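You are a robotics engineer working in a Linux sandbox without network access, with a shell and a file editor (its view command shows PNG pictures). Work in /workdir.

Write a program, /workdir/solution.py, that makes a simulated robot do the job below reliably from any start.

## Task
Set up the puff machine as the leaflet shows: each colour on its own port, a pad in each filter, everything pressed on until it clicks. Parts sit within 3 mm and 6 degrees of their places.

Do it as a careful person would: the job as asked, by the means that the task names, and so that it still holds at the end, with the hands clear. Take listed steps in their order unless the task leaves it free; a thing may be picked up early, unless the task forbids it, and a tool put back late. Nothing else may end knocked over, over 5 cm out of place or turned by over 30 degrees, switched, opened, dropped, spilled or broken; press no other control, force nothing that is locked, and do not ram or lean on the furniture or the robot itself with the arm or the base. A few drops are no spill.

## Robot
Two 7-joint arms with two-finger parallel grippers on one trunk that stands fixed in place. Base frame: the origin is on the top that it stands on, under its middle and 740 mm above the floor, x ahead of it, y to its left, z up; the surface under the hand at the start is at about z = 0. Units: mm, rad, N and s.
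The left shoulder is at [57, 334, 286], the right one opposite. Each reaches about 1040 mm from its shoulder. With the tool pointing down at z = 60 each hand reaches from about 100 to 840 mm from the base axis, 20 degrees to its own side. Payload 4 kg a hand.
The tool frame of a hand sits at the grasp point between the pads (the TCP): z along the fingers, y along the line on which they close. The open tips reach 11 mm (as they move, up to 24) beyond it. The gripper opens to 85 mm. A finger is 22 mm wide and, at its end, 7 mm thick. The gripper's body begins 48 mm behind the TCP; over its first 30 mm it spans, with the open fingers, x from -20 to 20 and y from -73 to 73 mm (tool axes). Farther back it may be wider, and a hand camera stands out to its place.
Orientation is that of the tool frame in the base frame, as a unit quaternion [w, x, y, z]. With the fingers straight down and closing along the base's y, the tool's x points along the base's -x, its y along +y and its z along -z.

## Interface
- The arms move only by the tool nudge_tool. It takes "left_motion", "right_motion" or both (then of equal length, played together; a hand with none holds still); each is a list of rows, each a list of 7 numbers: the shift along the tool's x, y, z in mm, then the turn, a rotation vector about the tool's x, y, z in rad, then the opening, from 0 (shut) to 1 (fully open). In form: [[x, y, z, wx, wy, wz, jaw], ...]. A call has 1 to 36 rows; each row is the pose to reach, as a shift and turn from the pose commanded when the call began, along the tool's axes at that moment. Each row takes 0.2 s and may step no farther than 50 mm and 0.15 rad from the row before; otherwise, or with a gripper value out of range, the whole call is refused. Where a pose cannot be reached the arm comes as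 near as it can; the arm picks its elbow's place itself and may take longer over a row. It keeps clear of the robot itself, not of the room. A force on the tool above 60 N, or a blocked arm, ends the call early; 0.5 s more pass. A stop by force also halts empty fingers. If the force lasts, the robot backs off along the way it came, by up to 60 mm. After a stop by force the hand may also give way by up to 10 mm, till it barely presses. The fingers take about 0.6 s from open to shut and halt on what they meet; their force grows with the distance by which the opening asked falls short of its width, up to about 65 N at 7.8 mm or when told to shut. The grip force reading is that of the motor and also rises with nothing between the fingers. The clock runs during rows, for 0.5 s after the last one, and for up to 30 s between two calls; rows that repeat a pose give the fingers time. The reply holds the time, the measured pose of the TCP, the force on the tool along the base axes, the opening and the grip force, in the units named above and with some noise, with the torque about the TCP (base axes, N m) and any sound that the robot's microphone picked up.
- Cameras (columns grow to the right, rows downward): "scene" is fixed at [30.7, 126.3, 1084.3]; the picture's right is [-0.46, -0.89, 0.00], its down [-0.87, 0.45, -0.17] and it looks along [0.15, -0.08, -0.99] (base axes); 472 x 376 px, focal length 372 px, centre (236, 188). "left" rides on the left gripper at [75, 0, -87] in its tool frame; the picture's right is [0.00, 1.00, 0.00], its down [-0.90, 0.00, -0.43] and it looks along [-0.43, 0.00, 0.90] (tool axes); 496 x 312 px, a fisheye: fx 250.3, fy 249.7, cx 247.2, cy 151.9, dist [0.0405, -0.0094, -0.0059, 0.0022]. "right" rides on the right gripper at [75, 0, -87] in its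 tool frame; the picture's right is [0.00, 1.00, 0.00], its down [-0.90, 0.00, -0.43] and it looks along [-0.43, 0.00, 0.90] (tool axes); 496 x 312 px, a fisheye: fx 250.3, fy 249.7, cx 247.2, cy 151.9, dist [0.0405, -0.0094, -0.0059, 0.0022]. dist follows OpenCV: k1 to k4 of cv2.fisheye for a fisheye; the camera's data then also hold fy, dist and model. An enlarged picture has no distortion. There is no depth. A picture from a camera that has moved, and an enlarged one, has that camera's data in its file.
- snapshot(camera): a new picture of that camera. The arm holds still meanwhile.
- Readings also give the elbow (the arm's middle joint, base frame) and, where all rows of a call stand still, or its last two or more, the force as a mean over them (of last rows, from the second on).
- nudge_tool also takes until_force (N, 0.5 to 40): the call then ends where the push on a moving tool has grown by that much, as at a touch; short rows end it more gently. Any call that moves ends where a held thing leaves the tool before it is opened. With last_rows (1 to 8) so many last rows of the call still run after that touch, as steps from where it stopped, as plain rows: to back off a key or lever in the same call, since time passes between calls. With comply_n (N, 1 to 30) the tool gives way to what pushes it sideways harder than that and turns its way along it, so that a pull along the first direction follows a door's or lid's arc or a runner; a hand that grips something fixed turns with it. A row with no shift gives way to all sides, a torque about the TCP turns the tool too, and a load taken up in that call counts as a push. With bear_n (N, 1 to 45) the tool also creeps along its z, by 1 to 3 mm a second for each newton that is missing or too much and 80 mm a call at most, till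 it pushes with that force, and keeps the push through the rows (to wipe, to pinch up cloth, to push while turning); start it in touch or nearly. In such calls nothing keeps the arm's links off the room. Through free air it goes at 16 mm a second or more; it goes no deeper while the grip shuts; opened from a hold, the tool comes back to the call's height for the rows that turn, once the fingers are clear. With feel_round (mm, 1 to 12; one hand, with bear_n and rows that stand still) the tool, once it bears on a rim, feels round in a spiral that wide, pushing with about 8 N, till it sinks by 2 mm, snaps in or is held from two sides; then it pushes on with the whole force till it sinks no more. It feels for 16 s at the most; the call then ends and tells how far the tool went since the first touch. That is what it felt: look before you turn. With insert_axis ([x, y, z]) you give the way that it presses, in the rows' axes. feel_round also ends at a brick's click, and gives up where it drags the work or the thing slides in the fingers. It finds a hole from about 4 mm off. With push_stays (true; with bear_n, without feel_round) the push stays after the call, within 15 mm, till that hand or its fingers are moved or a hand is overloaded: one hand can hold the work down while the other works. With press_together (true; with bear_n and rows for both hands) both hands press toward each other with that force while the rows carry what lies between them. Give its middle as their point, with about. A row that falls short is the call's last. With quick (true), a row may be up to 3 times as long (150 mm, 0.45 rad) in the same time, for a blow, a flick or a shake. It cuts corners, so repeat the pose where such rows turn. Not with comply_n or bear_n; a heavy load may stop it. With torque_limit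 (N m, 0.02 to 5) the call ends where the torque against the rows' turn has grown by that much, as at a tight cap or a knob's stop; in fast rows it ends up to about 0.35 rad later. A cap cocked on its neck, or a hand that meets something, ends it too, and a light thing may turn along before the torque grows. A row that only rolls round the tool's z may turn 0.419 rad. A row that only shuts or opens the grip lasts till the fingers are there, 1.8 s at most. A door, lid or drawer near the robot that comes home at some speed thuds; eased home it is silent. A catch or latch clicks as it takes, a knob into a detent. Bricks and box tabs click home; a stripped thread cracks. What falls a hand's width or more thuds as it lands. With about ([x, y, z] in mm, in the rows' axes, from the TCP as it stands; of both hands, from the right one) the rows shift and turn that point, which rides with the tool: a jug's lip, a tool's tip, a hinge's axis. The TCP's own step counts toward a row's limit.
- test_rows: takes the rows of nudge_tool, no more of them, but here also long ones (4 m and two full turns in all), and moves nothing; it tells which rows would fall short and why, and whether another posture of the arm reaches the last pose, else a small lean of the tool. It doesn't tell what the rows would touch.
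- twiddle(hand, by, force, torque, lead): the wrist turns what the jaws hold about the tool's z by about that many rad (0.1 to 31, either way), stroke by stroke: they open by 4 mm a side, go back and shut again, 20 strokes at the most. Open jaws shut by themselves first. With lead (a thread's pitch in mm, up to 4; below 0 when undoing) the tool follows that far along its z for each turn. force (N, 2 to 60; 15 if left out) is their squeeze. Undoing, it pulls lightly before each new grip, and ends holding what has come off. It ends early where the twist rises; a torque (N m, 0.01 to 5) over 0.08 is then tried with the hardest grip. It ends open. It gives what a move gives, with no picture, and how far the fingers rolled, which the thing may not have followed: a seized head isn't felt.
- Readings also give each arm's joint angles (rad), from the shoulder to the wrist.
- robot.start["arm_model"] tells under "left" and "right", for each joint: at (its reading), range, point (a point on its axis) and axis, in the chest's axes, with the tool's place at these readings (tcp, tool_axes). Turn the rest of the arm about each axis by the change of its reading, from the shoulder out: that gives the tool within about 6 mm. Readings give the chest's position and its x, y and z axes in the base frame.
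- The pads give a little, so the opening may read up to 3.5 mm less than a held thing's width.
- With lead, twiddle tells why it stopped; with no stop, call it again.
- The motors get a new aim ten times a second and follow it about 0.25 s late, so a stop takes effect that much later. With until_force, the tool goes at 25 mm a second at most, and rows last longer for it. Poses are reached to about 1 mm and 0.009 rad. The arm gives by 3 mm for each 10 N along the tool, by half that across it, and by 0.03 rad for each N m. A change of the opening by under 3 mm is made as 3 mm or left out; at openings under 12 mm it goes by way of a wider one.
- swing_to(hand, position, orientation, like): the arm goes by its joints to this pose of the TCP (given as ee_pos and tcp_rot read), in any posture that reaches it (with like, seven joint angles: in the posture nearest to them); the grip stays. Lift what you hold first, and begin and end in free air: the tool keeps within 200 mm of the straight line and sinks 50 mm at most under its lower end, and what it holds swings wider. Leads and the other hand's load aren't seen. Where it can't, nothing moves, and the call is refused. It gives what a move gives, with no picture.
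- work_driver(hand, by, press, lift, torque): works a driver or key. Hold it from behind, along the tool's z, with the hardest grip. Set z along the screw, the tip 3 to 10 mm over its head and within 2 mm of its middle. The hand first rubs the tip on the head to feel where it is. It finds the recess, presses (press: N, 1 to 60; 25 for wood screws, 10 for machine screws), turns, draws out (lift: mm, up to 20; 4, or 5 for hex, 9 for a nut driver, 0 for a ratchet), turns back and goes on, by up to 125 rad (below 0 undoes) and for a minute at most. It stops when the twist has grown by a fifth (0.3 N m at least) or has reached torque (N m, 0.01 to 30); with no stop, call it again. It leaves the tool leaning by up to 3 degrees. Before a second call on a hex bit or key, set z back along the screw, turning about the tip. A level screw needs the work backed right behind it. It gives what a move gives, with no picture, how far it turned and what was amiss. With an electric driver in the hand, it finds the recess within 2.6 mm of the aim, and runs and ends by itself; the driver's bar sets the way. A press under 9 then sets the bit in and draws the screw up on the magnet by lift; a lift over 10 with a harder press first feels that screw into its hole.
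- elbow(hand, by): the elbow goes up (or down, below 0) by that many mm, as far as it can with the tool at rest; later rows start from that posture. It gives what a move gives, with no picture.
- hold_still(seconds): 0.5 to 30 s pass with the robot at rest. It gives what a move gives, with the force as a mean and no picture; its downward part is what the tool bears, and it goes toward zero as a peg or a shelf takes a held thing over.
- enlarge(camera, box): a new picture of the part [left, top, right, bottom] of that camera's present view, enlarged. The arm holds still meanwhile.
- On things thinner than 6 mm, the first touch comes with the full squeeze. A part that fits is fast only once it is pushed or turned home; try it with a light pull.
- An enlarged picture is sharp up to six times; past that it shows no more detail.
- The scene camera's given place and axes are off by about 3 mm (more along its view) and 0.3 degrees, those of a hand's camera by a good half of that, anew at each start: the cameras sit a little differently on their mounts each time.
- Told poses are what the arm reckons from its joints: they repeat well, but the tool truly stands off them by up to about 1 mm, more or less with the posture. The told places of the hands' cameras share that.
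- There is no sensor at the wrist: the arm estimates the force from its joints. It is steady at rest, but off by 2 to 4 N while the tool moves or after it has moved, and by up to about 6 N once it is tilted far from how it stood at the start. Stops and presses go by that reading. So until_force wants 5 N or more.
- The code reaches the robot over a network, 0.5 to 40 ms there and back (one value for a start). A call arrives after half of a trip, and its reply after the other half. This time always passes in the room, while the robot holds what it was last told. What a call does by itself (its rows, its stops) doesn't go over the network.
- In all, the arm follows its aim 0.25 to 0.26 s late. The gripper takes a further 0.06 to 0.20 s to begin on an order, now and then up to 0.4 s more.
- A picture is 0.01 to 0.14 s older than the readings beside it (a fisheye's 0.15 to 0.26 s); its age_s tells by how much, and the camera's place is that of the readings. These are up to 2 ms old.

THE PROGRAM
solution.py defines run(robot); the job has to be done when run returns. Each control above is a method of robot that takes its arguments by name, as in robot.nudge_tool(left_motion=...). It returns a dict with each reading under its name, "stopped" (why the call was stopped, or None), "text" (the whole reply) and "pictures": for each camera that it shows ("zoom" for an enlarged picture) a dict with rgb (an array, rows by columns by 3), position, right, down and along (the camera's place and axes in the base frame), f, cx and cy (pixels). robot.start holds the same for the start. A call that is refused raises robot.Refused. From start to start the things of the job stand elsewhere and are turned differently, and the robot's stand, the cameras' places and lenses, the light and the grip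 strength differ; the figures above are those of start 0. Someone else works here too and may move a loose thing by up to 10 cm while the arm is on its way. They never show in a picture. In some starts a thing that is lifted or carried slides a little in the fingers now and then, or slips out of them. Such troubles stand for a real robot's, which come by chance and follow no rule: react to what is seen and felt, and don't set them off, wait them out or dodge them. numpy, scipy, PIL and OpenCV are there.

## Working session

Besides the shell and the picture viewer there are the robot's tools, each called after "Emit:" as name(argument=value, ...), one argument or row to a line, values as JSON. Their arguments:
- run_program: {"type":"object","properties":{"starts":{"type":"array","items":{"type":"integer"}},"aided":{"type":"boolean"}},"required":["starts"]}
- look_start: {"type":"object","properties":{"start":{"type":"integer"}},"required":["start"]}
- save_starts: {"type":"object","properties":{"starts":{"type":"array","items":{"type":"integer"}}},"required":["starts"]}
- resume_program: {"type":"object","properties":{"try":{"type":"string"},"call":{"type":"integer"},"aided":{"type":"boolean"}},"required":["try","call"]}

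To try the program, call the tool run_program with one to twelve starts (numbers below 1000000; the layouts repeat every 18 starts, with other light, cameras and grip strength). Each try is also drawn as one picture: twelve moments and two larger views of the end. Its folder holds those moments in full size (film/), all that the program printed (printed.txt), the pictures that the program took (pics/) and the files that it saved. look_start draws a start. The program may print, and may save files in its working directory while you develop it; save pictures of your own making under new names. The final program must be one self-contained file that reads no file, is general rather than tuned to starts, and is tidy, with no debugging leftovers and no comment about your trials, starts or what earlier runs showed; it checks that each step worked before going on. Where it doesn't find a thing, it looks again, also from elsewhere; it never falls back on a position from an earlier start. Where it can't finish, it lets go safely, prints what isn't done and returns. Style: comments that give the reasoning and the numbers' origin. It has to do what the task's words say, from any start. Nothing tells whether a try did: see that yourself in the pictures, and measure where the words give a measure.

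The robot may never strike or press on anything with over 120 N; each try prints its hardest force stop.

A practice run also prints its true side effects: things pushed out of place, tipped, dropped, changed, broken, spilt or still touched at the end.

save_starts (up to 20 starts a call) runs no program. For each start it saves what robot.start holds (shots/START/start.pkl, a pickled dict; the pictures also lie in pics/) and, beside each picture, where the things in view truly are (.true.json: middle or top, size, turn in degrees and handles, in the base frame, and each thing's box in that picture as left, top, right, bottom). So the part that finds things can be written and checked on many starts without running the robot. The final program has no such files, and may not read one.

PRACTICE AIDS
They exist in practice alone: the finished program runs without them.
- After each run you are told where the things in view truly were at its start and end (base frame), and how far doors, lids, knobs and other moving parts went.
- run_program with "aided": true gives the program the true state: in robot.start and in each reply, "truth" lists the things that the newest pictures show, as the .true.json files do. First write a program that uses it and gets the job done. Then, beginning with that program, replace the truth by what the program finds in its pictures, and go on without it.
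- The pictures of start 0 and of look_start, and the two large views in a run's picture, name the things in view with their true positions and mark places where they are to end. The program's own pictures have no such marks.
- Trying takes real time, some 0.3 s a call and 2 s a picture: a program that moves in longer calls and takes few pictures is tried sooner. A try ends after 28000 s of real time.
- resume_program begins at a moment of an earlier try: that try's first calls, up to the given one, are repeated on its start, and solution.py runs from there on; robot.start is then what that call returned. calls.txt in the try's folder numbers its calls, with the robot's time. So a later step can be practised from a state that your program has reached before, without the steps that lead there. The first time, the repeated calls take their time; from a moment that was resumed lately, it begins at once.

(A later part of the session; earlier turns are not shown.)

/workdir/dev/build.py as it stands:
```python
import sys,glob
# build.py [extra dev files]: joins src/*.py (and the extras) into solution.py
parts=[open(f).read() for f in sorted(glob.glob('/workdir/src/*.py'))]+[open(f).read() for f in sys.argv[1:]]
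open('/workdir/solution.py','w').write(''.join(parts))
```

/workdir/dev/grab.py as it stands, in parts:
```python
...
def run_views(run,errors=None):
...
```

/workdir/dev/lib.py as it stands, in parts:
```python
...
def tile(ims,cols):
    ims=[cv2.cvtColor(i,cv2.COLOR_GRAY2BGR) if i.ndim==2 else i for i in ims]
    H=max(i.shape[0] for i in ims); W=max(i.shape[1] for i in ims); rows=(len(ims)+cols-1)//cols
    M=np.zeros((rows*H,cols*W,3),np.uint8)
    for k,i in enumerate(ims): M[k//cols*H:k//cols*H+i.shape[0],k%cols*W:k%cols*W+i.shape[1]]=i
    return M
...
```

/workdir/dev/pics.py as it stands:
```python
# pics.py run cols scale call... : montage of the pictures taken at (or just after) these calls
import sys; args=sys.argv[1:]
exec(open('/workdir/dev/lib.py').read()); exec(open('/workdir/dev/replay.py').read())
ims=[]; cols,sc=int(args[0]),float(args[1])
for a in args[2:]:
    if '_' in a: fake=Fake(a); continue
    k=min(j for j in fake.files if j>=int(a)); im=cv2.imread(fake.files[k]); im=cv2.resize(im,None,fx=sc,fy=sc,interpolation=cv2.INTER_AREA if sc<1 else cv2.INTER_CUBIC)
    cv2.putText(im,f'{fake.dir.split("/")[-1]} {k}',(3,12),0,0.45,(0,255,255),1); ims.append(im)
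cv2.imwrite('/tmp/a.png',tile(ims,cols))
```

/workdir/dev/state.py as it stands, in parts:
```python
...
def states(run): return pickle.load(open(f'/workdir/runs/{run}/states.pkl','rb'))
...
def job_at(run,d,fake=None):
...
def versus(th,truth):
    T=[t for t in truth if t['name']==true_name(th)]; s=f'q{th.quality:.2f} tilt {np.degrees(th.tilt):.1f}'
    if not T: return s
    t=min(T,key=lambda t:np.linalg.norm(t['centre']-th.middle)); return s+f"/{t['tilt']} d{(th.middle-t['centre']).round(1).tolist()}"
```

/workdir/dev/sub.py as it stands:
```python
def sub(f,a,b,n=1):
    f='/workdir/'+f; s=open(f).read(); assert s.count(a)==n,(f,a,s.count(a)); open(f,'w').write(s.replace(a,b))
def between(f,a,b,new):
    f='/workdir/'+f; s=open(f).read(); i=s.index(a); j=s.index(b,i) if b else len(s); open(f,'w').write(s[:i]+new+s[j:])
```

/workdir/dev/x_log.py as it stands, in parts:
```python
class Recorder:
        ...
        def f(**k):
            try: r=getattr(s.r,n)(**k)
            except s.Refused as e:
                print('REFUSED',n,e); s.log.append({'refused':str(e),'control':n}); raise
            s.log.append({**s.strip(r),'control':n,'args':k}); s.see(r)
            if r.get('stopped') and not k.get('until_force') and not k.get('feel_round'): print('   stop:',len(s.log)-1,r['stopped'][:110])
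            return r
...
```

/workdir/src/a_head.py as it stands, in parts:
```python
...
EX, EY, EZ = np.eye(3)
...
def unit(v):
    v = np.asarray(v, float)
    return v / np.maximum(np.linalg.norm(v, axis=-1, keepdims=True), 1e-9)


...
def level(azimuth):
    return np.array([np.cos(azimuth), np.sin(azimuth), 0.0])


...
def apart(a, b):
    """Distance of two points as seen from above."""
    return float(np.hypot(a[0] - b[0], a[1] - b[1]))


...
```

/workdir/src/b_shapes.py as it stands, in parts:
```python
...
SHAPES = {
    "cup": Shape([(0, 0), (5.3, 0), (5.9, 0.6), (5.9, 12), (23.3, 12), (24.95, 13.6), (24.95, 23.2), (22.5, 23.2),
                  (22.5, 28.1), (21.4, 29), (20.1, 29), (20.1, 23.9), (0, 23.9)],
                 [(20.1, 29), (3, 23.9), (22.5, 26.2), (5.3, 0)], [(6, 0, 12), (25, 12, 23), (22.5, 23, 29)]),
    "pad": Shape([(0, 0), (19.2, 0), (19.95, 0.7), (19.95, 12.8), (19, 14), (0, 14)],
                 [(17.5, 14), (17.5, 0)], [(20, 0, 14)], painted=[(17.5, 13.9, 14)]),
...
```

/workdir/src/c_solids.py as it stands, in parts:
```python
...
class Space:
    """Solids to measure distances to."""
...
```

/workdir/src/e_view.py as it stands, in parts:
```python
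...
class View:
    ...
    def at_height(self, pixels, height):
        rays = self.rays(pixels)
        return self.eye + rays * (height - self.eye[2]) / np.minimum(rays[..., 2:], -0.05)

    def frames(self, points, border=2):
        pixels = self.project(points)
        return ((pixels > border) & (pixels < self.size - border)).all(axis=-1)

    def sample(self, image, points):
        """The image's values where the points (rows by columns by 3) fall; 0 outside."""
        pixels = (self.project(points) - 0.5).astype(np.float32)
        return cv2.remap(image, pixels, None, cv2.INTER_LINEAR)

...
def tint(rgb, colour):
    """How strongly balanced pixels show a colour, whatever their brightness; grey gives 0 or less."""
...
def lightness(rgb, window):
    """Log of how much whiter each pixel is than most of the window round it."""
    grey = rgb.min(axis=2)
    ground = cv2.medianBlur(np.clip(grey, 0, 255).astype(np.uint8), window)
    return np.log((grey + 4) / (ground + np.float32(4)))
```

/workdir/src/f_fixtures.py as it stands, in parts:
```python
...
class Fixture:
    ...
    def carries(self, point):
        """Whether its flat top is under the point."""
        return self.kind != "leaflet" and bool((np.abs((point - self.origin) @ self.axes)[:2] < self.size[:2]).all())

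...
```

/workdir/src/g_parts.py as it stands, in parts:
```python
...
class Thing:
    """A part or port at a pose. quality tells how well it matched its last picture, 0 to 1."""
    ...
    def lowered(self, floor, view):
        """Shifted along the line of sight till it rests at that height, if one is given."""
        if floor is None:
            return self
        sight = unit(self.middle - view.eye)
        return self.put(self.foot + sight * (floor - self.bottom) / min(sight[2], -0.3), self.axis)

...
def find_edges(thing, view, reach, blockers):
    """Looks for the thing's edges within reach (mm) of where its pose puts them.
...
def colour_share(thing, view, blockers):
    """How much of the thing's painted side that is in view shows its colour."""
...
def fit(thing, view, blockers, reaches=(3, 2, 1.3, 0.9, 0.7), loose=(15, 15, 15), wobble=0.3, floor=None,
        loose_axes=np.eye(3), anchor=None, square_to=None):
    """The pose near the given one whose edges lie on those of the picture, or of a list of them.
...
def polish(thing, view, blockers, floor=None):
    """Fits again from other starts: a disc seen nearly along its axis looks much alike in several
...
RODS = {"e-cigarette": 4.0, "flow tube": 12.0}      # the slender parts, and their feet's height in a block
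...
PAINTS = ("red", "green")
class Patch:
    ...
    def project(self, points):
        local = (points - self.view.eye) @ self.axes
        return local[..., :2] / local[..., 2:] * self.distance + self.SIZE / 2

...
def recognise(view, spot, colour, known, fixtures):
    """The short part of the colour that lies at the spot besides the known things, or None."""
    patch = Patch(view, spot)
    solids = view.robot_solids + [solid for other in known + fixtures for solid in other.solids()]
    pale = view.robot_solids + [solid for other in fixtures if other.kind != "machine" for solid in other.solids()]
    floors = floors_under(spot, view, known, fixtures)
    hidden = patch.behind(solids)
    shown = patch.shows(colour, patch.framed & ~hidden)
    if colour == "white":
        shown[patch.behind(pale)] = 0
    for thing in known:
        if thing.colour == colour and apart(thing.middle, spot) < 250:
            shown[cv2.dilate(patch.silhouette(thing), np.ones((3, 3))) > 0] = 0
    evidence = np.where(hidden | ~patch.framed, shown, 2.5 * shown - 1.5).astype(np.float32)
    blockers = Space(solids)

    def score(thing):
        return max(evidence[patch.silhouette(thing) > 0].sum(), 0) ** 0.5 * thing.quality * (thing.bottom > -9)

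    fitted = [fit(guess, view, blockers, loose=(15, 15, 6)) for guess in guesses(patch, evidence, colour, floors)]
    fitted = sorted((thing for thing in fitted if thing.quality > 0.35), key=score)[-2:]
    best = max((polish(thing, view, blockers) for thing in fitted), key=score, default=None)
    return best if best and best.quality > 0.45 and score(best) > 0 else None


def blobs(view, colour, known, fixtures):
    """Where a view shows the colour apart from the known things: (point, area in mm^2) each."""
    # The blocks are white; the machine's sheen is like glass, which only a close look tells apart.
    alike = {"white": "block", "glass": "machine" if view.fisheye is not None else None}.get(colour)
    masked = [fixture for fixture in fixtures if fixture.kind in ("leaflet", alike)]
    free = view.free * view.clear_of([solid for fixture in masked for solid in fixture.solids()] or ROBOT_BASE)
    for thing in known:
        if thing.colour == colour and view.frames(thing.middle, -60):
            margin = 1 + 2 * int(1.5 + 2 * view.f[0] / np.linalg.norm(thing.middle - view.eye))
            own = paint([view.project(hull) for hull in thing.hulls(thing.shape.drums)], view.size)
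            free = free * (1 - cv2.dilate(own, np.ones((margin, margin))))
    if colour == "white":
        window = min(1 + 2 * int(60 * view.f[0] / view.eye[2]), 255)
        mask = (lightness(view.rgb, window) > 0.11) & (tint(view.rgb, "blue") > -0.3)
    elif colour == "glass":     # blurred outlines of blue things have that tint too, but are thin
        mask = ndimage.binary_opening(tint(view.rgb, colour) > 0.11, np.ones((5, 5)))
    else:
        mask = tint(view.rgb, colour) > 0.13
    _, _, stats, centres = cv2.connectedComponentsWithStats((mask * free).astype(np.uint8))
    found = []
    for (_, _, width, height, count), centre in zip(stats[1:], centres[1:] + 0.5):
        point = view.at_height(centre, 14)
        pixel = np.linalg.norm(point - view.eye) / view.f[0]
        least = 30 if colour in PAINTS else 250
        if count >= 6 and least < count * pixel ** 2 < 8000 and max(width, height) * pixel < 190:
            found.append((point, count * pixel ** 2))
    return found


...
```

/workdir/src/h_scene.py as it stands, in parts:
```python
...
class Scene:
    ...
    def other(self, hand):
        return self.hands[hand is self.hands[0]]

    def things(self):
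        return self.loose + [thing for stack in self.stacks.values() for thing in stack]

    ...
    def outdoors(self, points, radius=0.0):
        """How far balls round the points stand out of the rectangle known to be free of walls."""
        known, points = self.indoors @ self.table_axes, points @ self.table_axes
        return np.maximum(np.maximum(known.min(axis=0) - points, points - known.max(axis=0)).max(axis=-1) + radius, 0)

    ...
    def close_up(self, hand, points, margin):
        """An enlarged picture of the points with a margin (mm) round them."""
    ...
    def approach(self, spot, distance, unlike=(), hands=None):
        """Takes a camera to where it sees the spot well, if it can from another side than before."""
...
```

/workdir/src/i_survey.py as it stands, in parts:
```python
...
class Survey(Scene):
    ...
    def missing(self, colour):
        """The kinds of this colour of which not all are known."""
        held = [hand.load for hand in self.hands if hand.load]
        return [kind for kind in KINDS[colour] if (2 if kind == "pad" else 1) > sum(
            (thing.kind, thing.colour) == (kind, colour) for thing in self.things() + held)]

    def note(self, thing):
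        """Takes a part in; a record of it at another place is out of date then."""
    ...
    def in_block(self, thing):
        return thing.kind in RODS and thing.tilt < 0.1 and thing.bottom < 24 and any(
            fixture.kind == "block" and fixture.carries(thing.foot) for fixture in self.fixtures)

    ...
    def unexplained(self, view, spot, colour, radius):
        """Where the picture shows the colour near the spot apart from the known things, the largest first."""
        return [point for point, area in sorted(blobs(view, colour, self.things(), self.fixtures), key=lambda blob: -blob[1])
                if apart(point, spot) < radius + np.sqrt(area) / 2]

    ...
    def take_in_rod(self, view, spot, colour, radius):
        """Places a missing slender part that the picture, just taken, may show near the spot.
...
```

```bash
cd /workdir; cat > /tmp/e.py <<'EOF'
exec(open('/workdir/dev/sub.py').read())
between('src/g_parts.py','    _, _, stats, centres = cv2.connectedComponentsWithStats','def calibrate','''    _, labels, stats, centres = cv2.connectedComponentsWithStats((mask * free).astype(np.uint8))

    def stands_out(label):
        """A pad is at least a third lighter than the table right beside it; sheen fades out slowly."""
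        grey, own = view.rgb.min(axis=2), (labels == label).astype(np.uint8)
        beside = cv2.dilate(own, np.ones((9, 9))) > cv2.dilate(own, np.ones((3, 3)))
        return np.median(grey[own > 0]) > 1.13 * np.percentile(grey[beside], 70)

    found = []
    for label in range(1, len(stats)):
        _, _, width, height, count = stats[label]
        point = view.at_height(centres[label] + 0.5, 14)
        pixel = np.linalg.norm(point - view.eye) / view.f[0]
        least = 30 if colour in PAINTS else 250
        if count >= 6 and least < count * pixel ** 2 < 8000 and max(width, height) * pixel < 190:
            if colour != "white" or view.fisheye is None or stands_out(label):
                found.append((point, count * pixel ** 2))
    return found


def crossings(sightings, spot):
    """Where the lines of sight to blobs in two views meet near the spot, the largest blobs first."""
    found = []
    for first, second in itertools.combinations(sightings, 2):
        for (point, area), (other_point, other_area) in itertools.product(first[1], second[1]):
            eyes, rays = np.array([first[0], second[0]]), unit([point - first[0], other_point - second[0]])
            reach = np.linalg.lstsq(rays.T * (1, -1), eyes[1] - eyes[0], rcond=None)[0]
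            nearest = eyes + reach[:, None] * rays
            centre = nearest.mean(axis=0)
            if np.linalg.norm(nearest[0] - nearest[1]) < 20 and -10 < centre[2] < 170 and apart(centre, spot) < 110:
                found.append((area * other_area, centre))
    return [centre for _, centre in sorted(found, key=lambda pair: -pair[0])]


def triangulate(kind, colour, views, spot, known, fixtures):
    """The slender part near the spot, from pictures from different sides, or None."""
    solids = [solid for other in known + fixtures for solid in other.solids()]
    blockers = Space(solids + [solid for view in views for solid in view.robot_solids])
    _, low, high = SHAPES[kind].painted[0]
    axes = np.array([np.cos(tilt) * EZ + np.sin(tilt) * level(heading) for tilt in np.radians(np.arange(0, 91, 5))
                     for heading in np.radians(np.arange(0, 360, 4))])
    shown = [cv2.GaussianBlur(np.clip(tint(view.rgb, colour), 0, 0.2), (0, 0), 6) for view in views]
    found = []
    for centre in crossings([(view.eye, blobs(view, colour, known, fixtures)) for view in views], spot)[:4]:
        lines = centre + axes[:, None] * np.linspace(low - high, high - low, 15)[:, None] / 2
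        axis = axes[sum(view.sample(image, lines) for view, image in zip(views, shown)).sum(axis=1).argmax()]
        for way in (axis, -axis):
            guess = Thing(kind, colour, centre - way * (low + high) / 2, way)
            found.append(polish(fit(guess, views, blockers, (6, 4, 3, 2, 1.3, 0.9)), views, blockers))
    found = [thing for thing in found if thing.quality > 0.45 and thing.bottom > -4]
    return max(found, key=lambda thing: thing.quality, default=None)


''')
between('src/i_survey.py','    def take_in_rod','    def look_at_block','''    def take_in_rod(self, view, spot, colour, radius):
        """Places a missing slender part that the picture, just taken, may show near the spot.
        One picture hardly tells its slope toward the camera, so it is looked at from three sides."""
        kinds, near = set(self.missing(colour)) & set(RODS), self.unexplained(view, spot, colour, radius)
        if not kinds or not near:
            return
        kind, sight = kinds.pop(), np.array([view.at_height(view.project(near[0]), height) for height in (5, 100)])
        views = [self.close_up(view.hand, sight, 65)]
        for _ in range(2):
            hand = self.approach(sight.mean(axis=0), 290, [each.eye for each in views] * 2, [view.hand])
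            views.append(self.close_up(hand, sight, 65))
        thing = triangulate(kind, colour, views, near[0], self.things(), self.fixtures)
        if thing:
            floors = [0] + [fixture.top for fixture in self.fixtures if fixture.carries(thing.middle)]
            floor = RODS[kind] if self.in_block(thing) else min(floors, key=lambda floor: abs(thing.bottom - floor))
            self.note(thing.lowered(floor if abs(thing.bottom - floor) < 4 else None, view))

''')
EOF
python /tmp/e.py; python /tmp/q.py
```

```text
441 445 0.8 ('q0.87 tilt 109.5/109 d[0.3, -0.6, 1.2]', np.float64(0.7)) 6.5
451 454 0.79 ('q0.90 tilt 109.4/109 d[0.1, -0.8, -0.4]', np.float64(-0.9)) 5.1
441 454 0.37 None 3.7
445 451 0.51 ('q0.92 tilt 109.7/109 d[0.3, -0.5, 0.3]', np.float64(-0.5)) 4.2
right cost 10.8 open 25 axis [-0.87  0.   -0.5 ] foot [67.82  0.   66.07] lean 52
right cost 3.7 open 25 axis [ 1.  0. -0.] foot [-81.     0.    21.09] lean 20
750 753 0.3 ('q0.57 tilt 160.8/0 d[30.1, -24.2, 42.8]', np.float64(84.1))
750 757 0.29 ('q0.72 tilt 44.1/0 d[-22.3, 15.9, -50.2]', np.float64(1.1))
750 761 0.33 ('q0.71 tilt 51.0/0 d[-22.4, 20.3, -45.7]', np.float64(9.1))
right cost 2.9 open 38 axis [-0.5   0.   -0.87] foot [39.81  0.   93.09] lean 21
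[(740, False), (743, True), (747, True), (750, False), (753, True), (757, True)]
743 747 0.72 None
743 753 0.95 None
743 757 0.72 None
747 753 0.45 None
747 757 0.68 None
753 757 0.46 None
```

```bash
cd /workdir; python dev/pics.py 3 0.8 021_start9 750 753 757 021_start0 743 753 757
```

```text
(no output)
```

View /tmp/a.png

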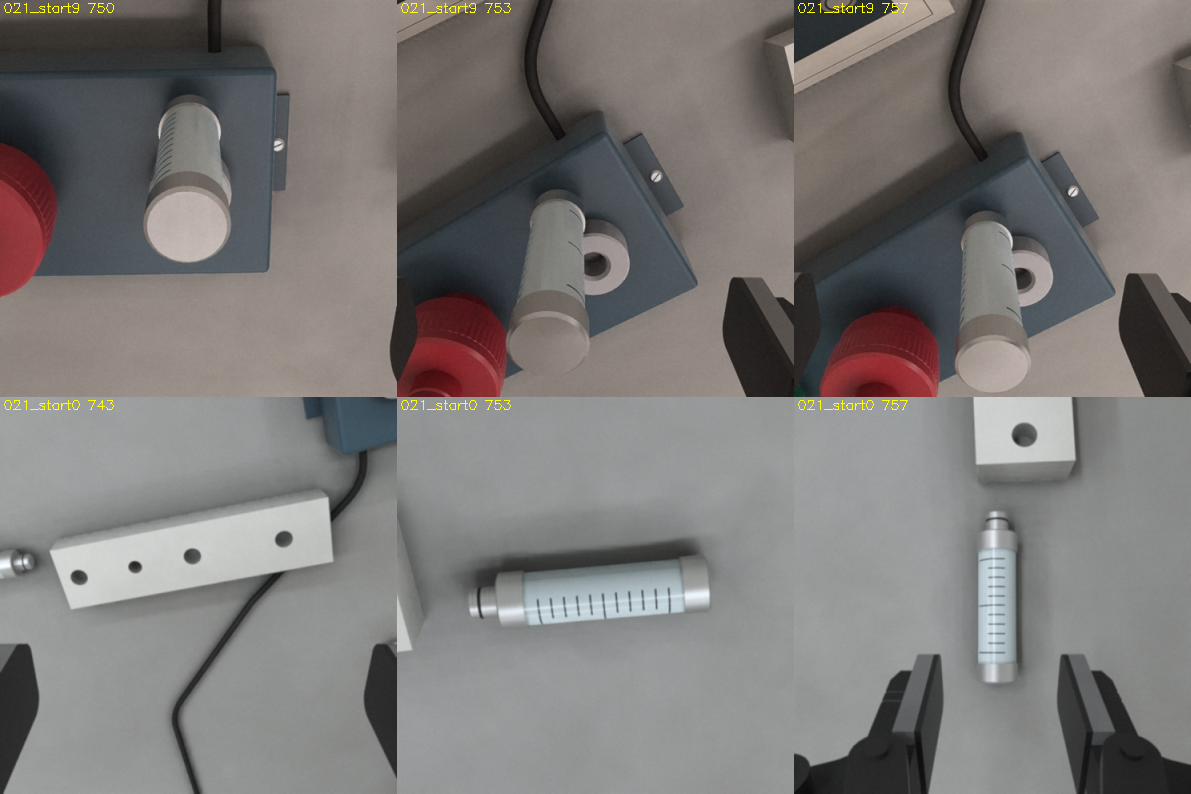

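```bash
cd /workdir; cat > /tmp/e.py <<'EOF'
exec(open('/workdir/dev/sub.py').read())
between('src/g_parts.py','def triangulate','def calibrate','''def triangulate(kind, colour, views, spot, known, fixtures):
    """The slender part near the spot, from pictures from different sides, or None."""
    solids = [solid for other in known + fixtures for solid in other.solids()]
    blockers = Space(solids + [solid for view in views for solid in view.robot_solids])
    _, low, high = SHAPES[kind].painted[0]
    axes = np.array([np.cos(tilt) * EZ + np.sin(tilt) * level(heading) for tilt in np.radians(np.arange(0, 91, 5))
                     for heading in np.radians(np.arange(0, 360, 4))])
    shown = [cv2.GaussianBlur(2 * np.float32(tint(view.rgb, colour) > 0.1) - 1, (0, 0), 4) for view in views]
    found = []
    for centre in crossings([(view.eye, blobs(view, colour, known, fixtures)) for view in views], spot)[:3]:
        lines = centre + axes[:, None] * np.linspace(low - high, high - low, 15)[:, None] / 2
        # The line that runs through most of the colour, of all and of those that lie level.
        cover = sum(view.sample(image, lines).mean(axis=1) * np.linalg.norm(np.ptp(view.project(lines), axis=1), axis=1)
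                    for view, image in zip(views, shown))
        for k, way in itertools.product({cover.argmax(), (cover - 1e4 * axes[:, 2]).argmax()}, (1, -1)):
            guess = Thing(kind, colour, centre - way * axes[k] * (low + high) / 2, way * axes[k])
            found.append(fit(guess, views, blockers, (6, 4, 3, 2, 1.3, 0.9)))
    found = [polish(thing, views, blockers) for thing in sorted(found, key=lambda thing: -thing.quality)[:4]]
    found = [thing for thing in found if thing.quality > 0.45 and thing.bottom > -4]
    return max(found, key=lambda thing: thing.quality, default=None)


''')
EOF
python /tmp/e.py; python /tmp/q.py
```

```text
441 445 0.8 ('q0.87 tilt 109.5/109 d[0.3, -0.6, 1.2]', np.float64(0.7)) 9.0
451 454 0.79 ('q0.91 tilt 109.4/109 d[0.1, -0.8, -0.4]', np.float64(-0.9)) 8.2
441 454 0.37 ('q0.88 tilt 106.2/109 d[-4.3, 1.4, -4.9]', np.float64(-2.7)) 8.9
445 451 0.51 ('q0.92 tilt 109.7/109 d[0.3, -0.5, 0.3]', np.float64(-0.5)) 8.3
right cost 10.8 open 25 axis [-0.87  0.   -0.5 ] foot [67.82  0.   66.07] lean 52
right cost 3.7 open 25 axis [ 1.  0. -0.] foot [-81.     0.    21.09] lean 20
750 753 0.3 ('q0.59 tilt 89.2/0 d[19.9, 36.6, 49.2]', np.float64(125.9))
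750 757 0.29 None
750 761 0.33 ('q0.66 tilt 82.9/0 d[43.5, 47.5, 34.4]', np.float64(107.4))
right cost 4.6 open 38 axis [-0.71  0.   -0.71] foot [61.71  0.   78.21] lean 42
[(740, False), (743, True), (747, True), (750, False), (753, True), (757, True)]
743 747 0.72 None
743 753 0.95 None
743 757 0.72 None
747 753 0.45 None
747 757 0.68 None
753 757 0.46 None
```

```bash
cd /workdir; cat > /tmp/t.py <<'EOF'
exec(open('/workdir/dev/state.py').read())
ims=[]
for run,kk,ks in (('021_start0',737,(753,757)),('021_start9',746,(750,753))):
    V,fake=run_views(run); S=states(run)
    d=[d for d in S if d['name']=='search' and d['k']==kk][0]; job=job_at(run,d)
    vs=[V[k] for k in ks]; tr=[t for t in vs[-1].truth if t['name']=='flow tube'][0]; print(tr)
    B=[(v.eye,blobs(v,'glass',job.things(),job.fixtures)) for v in vs]; print(B); print(crossings(B,np.array(tr['centre'])))
    for v in vs: ims.append(u8(tint(v.rgb,'glass'),600)); ims.append(u8(tint(v.rgb,'blue'),1000))
cv2.imwrite('/tmp/a.png',cv2.resize(tile(ims,4),None,fx=.6,fy=.6))
EOF
python /tmp/t.py
```

```text
{'name': 'flow tube', 'centre': [381.0, -305.0, 11.0], 'size': [22.0, 22.0, 92.0], 'yaw': -6.0, 'tilt': 90, 'foot_top_z': [-3.0, 25.0]}
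[(array([ 502.88, -331.62,  272.42]), [(array([ 381.06, -310.53,   14.  ]), np.float64(1250.8604019540492))]), (array([ 376.05, -331.15,  222.71]), [(array([ 379.93, -310.25,   14.  ]), np.float64(1279.5352969684548))])]
[array([ 379.98, -310.18,   11.73])]
{'name': 'flow tube', 'centre': [344.0, -84.0, 88.0], 'size': [22.0, 22.0, 92.0], 'yaw': -107.0, 'tilt': 0, 'foot_top_z': [42.0, 134.0]}
[(array([417.32, -88.43, 266.63]), [(array([359.5 , -61.18,  14.  ]), np.float64(989.8230398328899)), (array([318.07, -68.76,  14.  ]), np.float64(4918.374285616482)), (array([ 321.58, -124.71,   14.  ]), np.float64(278.38932247222016))]), (array([ 412.02, -135.9 ,  226.21]), [(array([343.63, -84.81,  14.  ]), np.float64(1774.9660899134954)), (array([313.69, -71.3 ,  14.  ]), np.float64(2325.6258596392504)), (array([312.16,  -1.53,  14.  ]), np.float64(346.25094596602037))])]
[array([313.01, -68.82,   7.23]), array([367.35, -78.02, 135.04]), array([ 367.56, -107.46,  132.58]), array([ 371.19, -109.61,  123.84]), array([379.91, -78.25, 139.54])]
```

View /tmp/a.png

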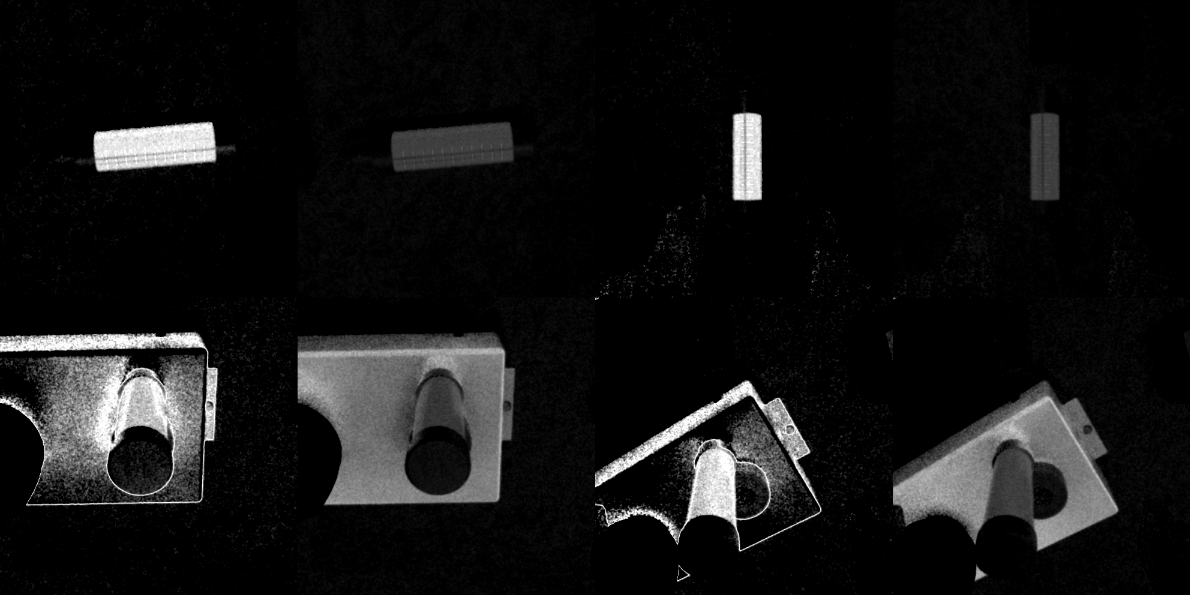

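```bash
cd /workdir; cat > /tmp/t.py <<'EOF'
exec(open('/workdir/dev/state.py').read())
ims=[]
for run,kk,ks in (('021_start0',737,(753,757)),):
    V,fake=run_views(run); S=states(run)
    d=[d for d in S if d['name']=='search' and d['k']==kk][0]; job=job_at(run,d)
    vs=[V[k] for k in ks]; tr=[t for t in vs[-1].truth if t['name']=='flow tube'][0]; print(tr)
    solids=job.solids()
    for bl in (Space(solids+[s for v in vs for s in v.robot_solids]),Space(solids+vs[0].robot_solids),Space(solids+vs[1].robot_solids)):
        ax=level(np.radians(-96)); g=Thing('flow tube','glass',np.array([380,-310.2,11.7])-52*ax,ax)
        print([len(find_edges(g,v,2,bl)[0]) for v in vs],[colour_share(g,v,bl) for v in vs])
        t=fit(g,vs,bl,(6,4,3,2,1.3,.9)); print(versus(t,[tr]),t.bottom)
EOF
python /tmp/t.py
```

```text
{'name': 'flow tube', 'centre': [381.0, -305.0, 11.0], 'size': [22.0, 22.0, 92.0], 'yaw': -6.0, 'tilt': 90, 'foot_top_z': [-3.0, 25.0]}
[231, 238] [1.0, 1.0]
q0.80 tilt 88.1/90 d[-0.3, 0.4, -0.0] -1.0099385340576408
[231, 238] [1.0, 1.0]
q0.80 tilt 88.1/90 d[-0.3, 0.4, -0.0] -1.0099385340576408
[231, 238] [1.0, 1.0]
q0.80 tilt 88.1/90 d[-0.3, 0.4, -0.0] -1.0099385340576408
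```

```bash
cd /workdir; cat > /tmp/e.py <<'EOF'
exec(open('/workdir/dev/sub.py').read())
sub('src/g_parts.py','''    shown = [cv2.GaussianBlur(2 * np.float32(tint(view.rgb, colour) > 0.1) - 1, (0, 0), 4) for view in views]
''','''    # Blurred by about its radius, the colour is strongest along its axis.
    shown = [cv2.GaussianBlur(np.float32(coloured(view, colour)), (0, 0),
                              0.7 * SHAPES[kind].radius * view.f[0] / np.linalg.norm(spot - view.eye)) - 0.3 for view in views]
''')
between('src/g_parts.py','''    if colour == "white":
        window''','''    _, labels, stats''','')
sub('src/g_parts.py','(mask * free).astype','(coloured(view, colour) * free).astype')
sub('src/g_parts.py','def blobs(','''def coloured(view, colour):
    """Which pixels show the colour."""
    if colour == "white":
        window = min(1 + 2 * int(60 * view.f[0] / view.eye[2]), 255)
        return (lightness(view.rgb, window) > 0.11) & (tint(view.rgb, "blue") > -0.3)
    if colour == "glass":
        # The machine's sheen has that tint too, but is darker than the table; blurred outlines are thin.
        bright = view.rgb[..., 1] > 0.7 * np.percentile(view.rgb[..., 1], 75)
        return ndimage.binary_opening((tint(view.rgb, colour) > 0.11) & bright, np.ones((5, 5)))
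    return tint(view.rgb, colour) > 0.13


def blobs(''')
between('src/g_parts.py','''    # The blocks are white; the machine's sheen''','''    free = view.free * view.clear_of''','''    masked = [fixture for fixture in fixtures if fixture.kind == "leaflet" or (fixture.kind, colour) == ("block", "white")]
''')
EOF
python /tmp/e.py; python /tmp/q.py
```

```text
441 445 0.8 ('q0.87 tilt 109.5/109 d[0.3, -0.6, 1.2]', np.float64(0.7)) 12.1
451 454 0.79 ('q0.91 tilt 109.4/109 d[0.1, -0.8, -0.4]', np.float64(-0.9)) 10.1
441 454 0.37 ('q0.88 tilt 106.2/109 d[-4.3, 1.4, -4.9]', np.float64(-2.7)) 8.7
445 451 0.51 ('q0.92 tilt 109.7/109 d[0.3, -0.5, 0.3]', np.float64(-0.5)) 10.1
right cost 10.8 open 25 axis [-0.87  0.   -0.5 ] foot [67.82  0.   66.07] lean 52
right cost 3.7 open 25 axis [ 1.  0. -0.] foot [-81.     0.    21.09] lean 20
750 753 0.3 ('q0.89 tilt 0.2/0 d[0.5, -1.0, -0.3]', np.float64(41.7))
750 757 0.29 ('q0.92 tilt 0.4/0 d[0.8, -1.0, 0.4]', np.float64(42.4))
750 761 0.33 ('q0.91 tilt 0.4/0 d[0.7, -1.1, 0.2]', np.float64(42.1))
right cost 1.1 open 38 axis [ 0.  0. -1.] foot [ 0.    0.   98.28] lean 0
[(740, False), (743, True), (747, True), (750, False), (753, True), (757, True)]
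743 747 0.72 None
743 753 0.95 None
743 757 0.72 None
747 753 0.45 None
747 757 0.68 None
753 757 0.46 ('q0.80 tilt 88.1/90 d[-0.3, 0.4, -0.0]', np.float64(-1.0), array([-0.11, -0.99,  0.03]))
```

```bash
cd /workdir; cat > /tmp/w.py <<'EOF'
exec(open('/workdir/dev/state.py').read())
for run in ['020_start1','020_start13','020_start17','020_start2','020_start6','020_start8','021_start0','021_start4','021_start9']:
    V,fake=run_views(run); S=states(run); out={c:[0,0,0] for c in('white','glass')}; miss=[]
    for k,v in V.items():
        if v.fisheye is None: continue
        d=([d for d in S if d['k']<=k] or S[:1])[-1]; job=job_at(run,d,fake)
        for c,name in(('white','filter pad'),('glass','flow tube')):
            known=[t for t in job.things() if t.colour!=c or t not in job.loose]
            B=[p for p,a in blobs(v,c,known,job.fixtures) if p[0]>0 and job.outdoors(p)<200 and min(apart(p,h.shoulder) for h in job.hands)<1000]
            T=[t for t in v.truth if t['name']==name and v.frames(np.array(t['centre']),15) and not any(apart(t['centre'],s[0].foot)<5 for s in job.stacks.values())]
            hit=lambda p,t: np.linalg.norm(v.project(p)-v.project(np.array(t['centre'])))*np.linalg.norm(t['centre']-v.eye)/250<25
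            out[c][0]+=sum(any(hit(p,t) for p in B) for t in T); out[c][1]+=len(T); out[c][2]+=sum(not any(hit(p,t) for t in v.truth if t['name']==name) for p in B)
            miss+=[(c[0],k,t['tilt']) for t in T if not any(hit(p,t) for p in B) and (t['tilt']>10)]
    print(run,out,miss)
EOF
python /tmp/w.py
```

```text
020_start1 {'white': [14, 17, 4], 'glass': [1, 6, 2]} []
020_start13 {'white': [8, 11, 6], 'glass': [1, 5, 0]} []
020_start17 {'white': [14, 15, 31], 'glass': [8, 22, 6]} [('g', 431, 90), ('g', 509, 90), ('g', 523, 90), ('g', 554, 90), ('g', 621, 90), ('g', 667, 90), ('g', 720, 90), ('g', 736, 90), ('g', 748, 90)]
020_start2 {'white': [9, 11, 5], 'glass': [5, 6, 0]} []
020_start6 {'white': [13, 16, 5], 'glass': [2, 8, 2]} []
020_start8 {'white': [11, 12, 5], 'glass': [3, 6, 6]} []
021_start0 {'white': [14, 19, 22], 'glass': [10, 19, 8]} [('w', 271, 180), ('w', 333, 180), ('w', 339, 180), ('w', 357, 180)]
021_start4 {'white': [13, 16, 9], 'glass': [10, 16, 12]} []
021_start9 {'white': [10, 13, 34], 'glass': [14, 26, 22]} []
```

```bash
cd /workdir; python dev/pics.py 3 0.8 020_start17 431 509 523 554 621 667 021_start0 271 333 339; grep -n "search\|TROUBLE" runs/020_start17/trace.txt | head
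```

```text
41:[..200] TROUBLE lifting the pad was stopped: stopped in row 1 (right hand): the held thing left the tool; the commanded pose is now the measured one
107:[..419] TROUBLE lifting the flow tube was stopped: stopped in row 3 (right hand): the held thing left the tool; the commanded pose is now the measured one
108:[..532] TROUBLE the flow tube is not to be seen
109:[..645] TROUBLE the flow tube is not to be seen
110:[..757] TROUBLE the flow tube is not to be seen
```

View /tmp/a.png

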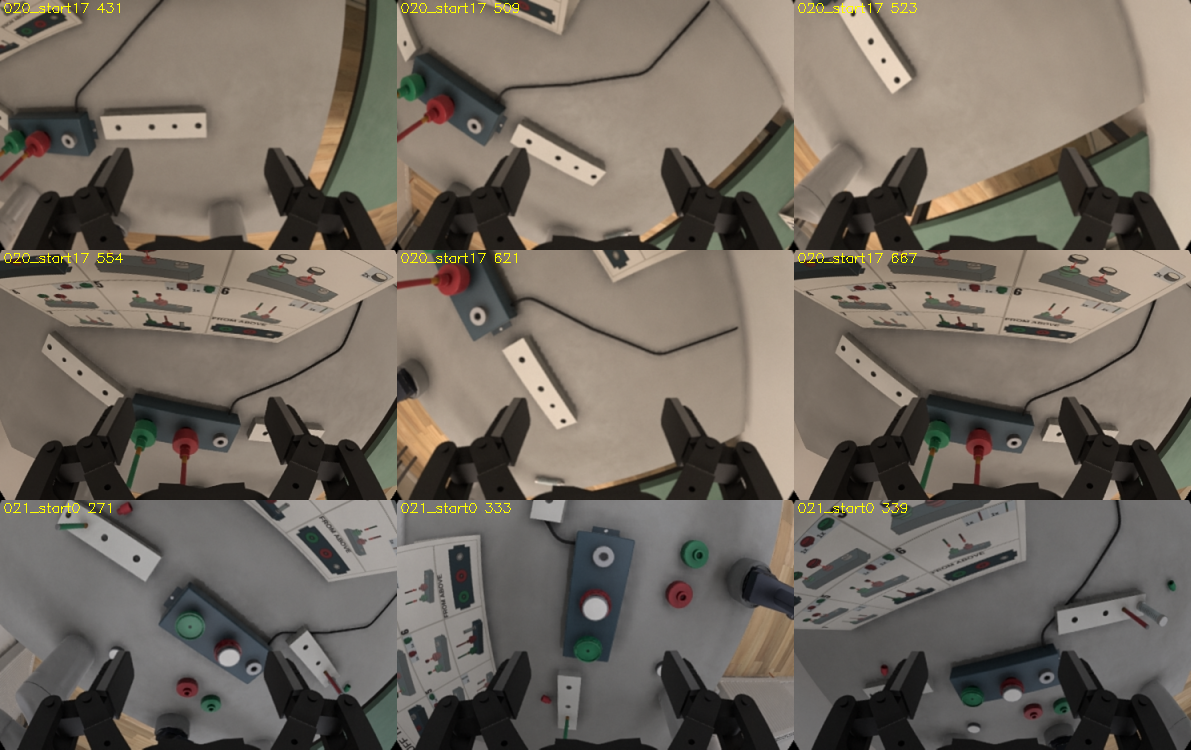

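```bash
cd /workdir; cat > /tmp/w.py <<'EOF'
exec(open('/workdir/dev/state.py').read())
for run,c,name,k0,k1 in [('020_start17','glass','flow tube',419,532),('021_start0','white','filter pad',262,400)]:
    V,fake=run_views(run); S=states(run)
    for k,v in V.items():
        if v.fisheye is None or not k0<k<k1: continue
        d=([d for d in S if d['k']<=k] or S[:1])[-1]; job=job_at(run,d,fake)
        B=[(p.round()[:2].tolist(),round(a)) for p,a in blobs(v,c,job.things(),job.fixtures) if p[0]>0 and job.outdoors(p)<200]
        print(k,v.eye.round(),[t['centre'] for t in v.truth if t['name']==name],B)
    k=job.indoors@job.table_axes; print((np.array([k.min(0),k.max(0)])@job.table_axes.T)[:,:2].round().tolist(),job.fixtures[0].place)
EOF
python /tmp/w.py
```

```text
422 [ 167. -123.  362.] [[170.0, -466.0, 11.0]] [([167.0, -463.0], 1228)]
431 [ 508. -251.  363.] [[170.0, -466.0, 11.0]] []
477 [ 188. -168.  361.] [[170.0, -466.0, 11.0]] [([165.0, -464.0], 1153)]
490 [508. 211. 359.] [[170.0, -466.0, 11.0]] []
501 [400. 265. 363.] [[170.0, -466.0, 11.0]] []
504 [301. -27. 363.] [[170.0, -466.0, 11.0]] []
509 [581. -82. 362.] [[170.0, -466.0, 11.0]] []
512 [170. -11. 361.] [[170.0, -466.0, 11.0]] [([159.0, -458.0], 522)]
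516 [580. 276. 364.] [[170.0, -466.0, 11.0]] []
519 [253. 535. 363.] [[170.0, -466.0, 11.0]] []
523 [ 526. -272.  362.] [[170.0, -466.0, 11.0]] []
527 [418. 449. 362.] [[170.0, -466.0, 11.0]] []
531 [ 11. 640. 363.] [[170.0, -466.0, 11.0]] []
[[760.0, -532.0], [-163.0, 733.0]] [314.21  97.35   1.57]
271 [440. 265. 361.] [[128.0, 245.0, 7.0], [316.0, 92.0, 75.0]] [([300.0, 163.0], 801)]
333 [335. -18. 361.] [[128.0, 245.0, 7.0], [316.0, 92.0, 75.0]] [([786.0, -59.0], 1006)]
339 [613.  51. 361.] [[128.0, 245.0, 7.0], [316.0, 92.0, 75.0]] [([333.0, -316.0], 427)]
342 [226. -71. 360.] [[128.0, 245.0, 7.0], [316.0, 92.0, 75.0]] [([129.0, 246.0], 794)]
345 [550. -41. 362.] [[128.0, 245.0, 7.0], [316.0, 92.0, 75.0]] [([354.0, -284.0], 499)]
348 [187.  -7. 362.] [[128.0, 245.0, 7.0], [316.0, 92.0, 75.0]] [([478.0, -297.0], 357)]
351 [306. 485. 361.] [[128.0, 245.0, 7.0], [316.0, 92.0, 75.0]] [([129.0, 247.0], 917), ([373.0, -4.0], 408)]
357 [-22. 470. 470.] [[128.0, 245.0, 7.0], [316.0, 92.0, 75.0]] []
362 [ 524. -270.  358.] [[128.0, 245.0, 7.0], [316.0, 92.0, 75.0]] [([360.0, -206.0], 572)]
367 [ 150. -201.  466.] [[128.0, 245.0, 7.0], [316.0, 92.0, 75.0]] [([792.0, -184.0], 927)]
372 [581. 514. 361.] [[128.0, 245.0, 7.0], [316.0, 92.0, 75.0]] [([328.0, 135.0], 722), ([130.0, 248.0], 706)]
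375 [251. 458. 363.] [[128.0, 245.0, 7.0], [316.0, 92.0, 75.0]] []
388 [397. -67. 362.] [[128.0, 245.0, 7.0], [316.0, 92.0, 75.0]] [([129.0, 245.0], 777)]
[[758.0, -539.0], [-157.0, 746.0]] [315.29  98.22   1.57]
```

```bash
cd /workdir; python dev/build.py dev/x_log.py dev/x_run.py; python -c "import ast;ast.parse(open('solution.py').read())"; cp -r src /tmp/src_022
```

```text
(no output)
```

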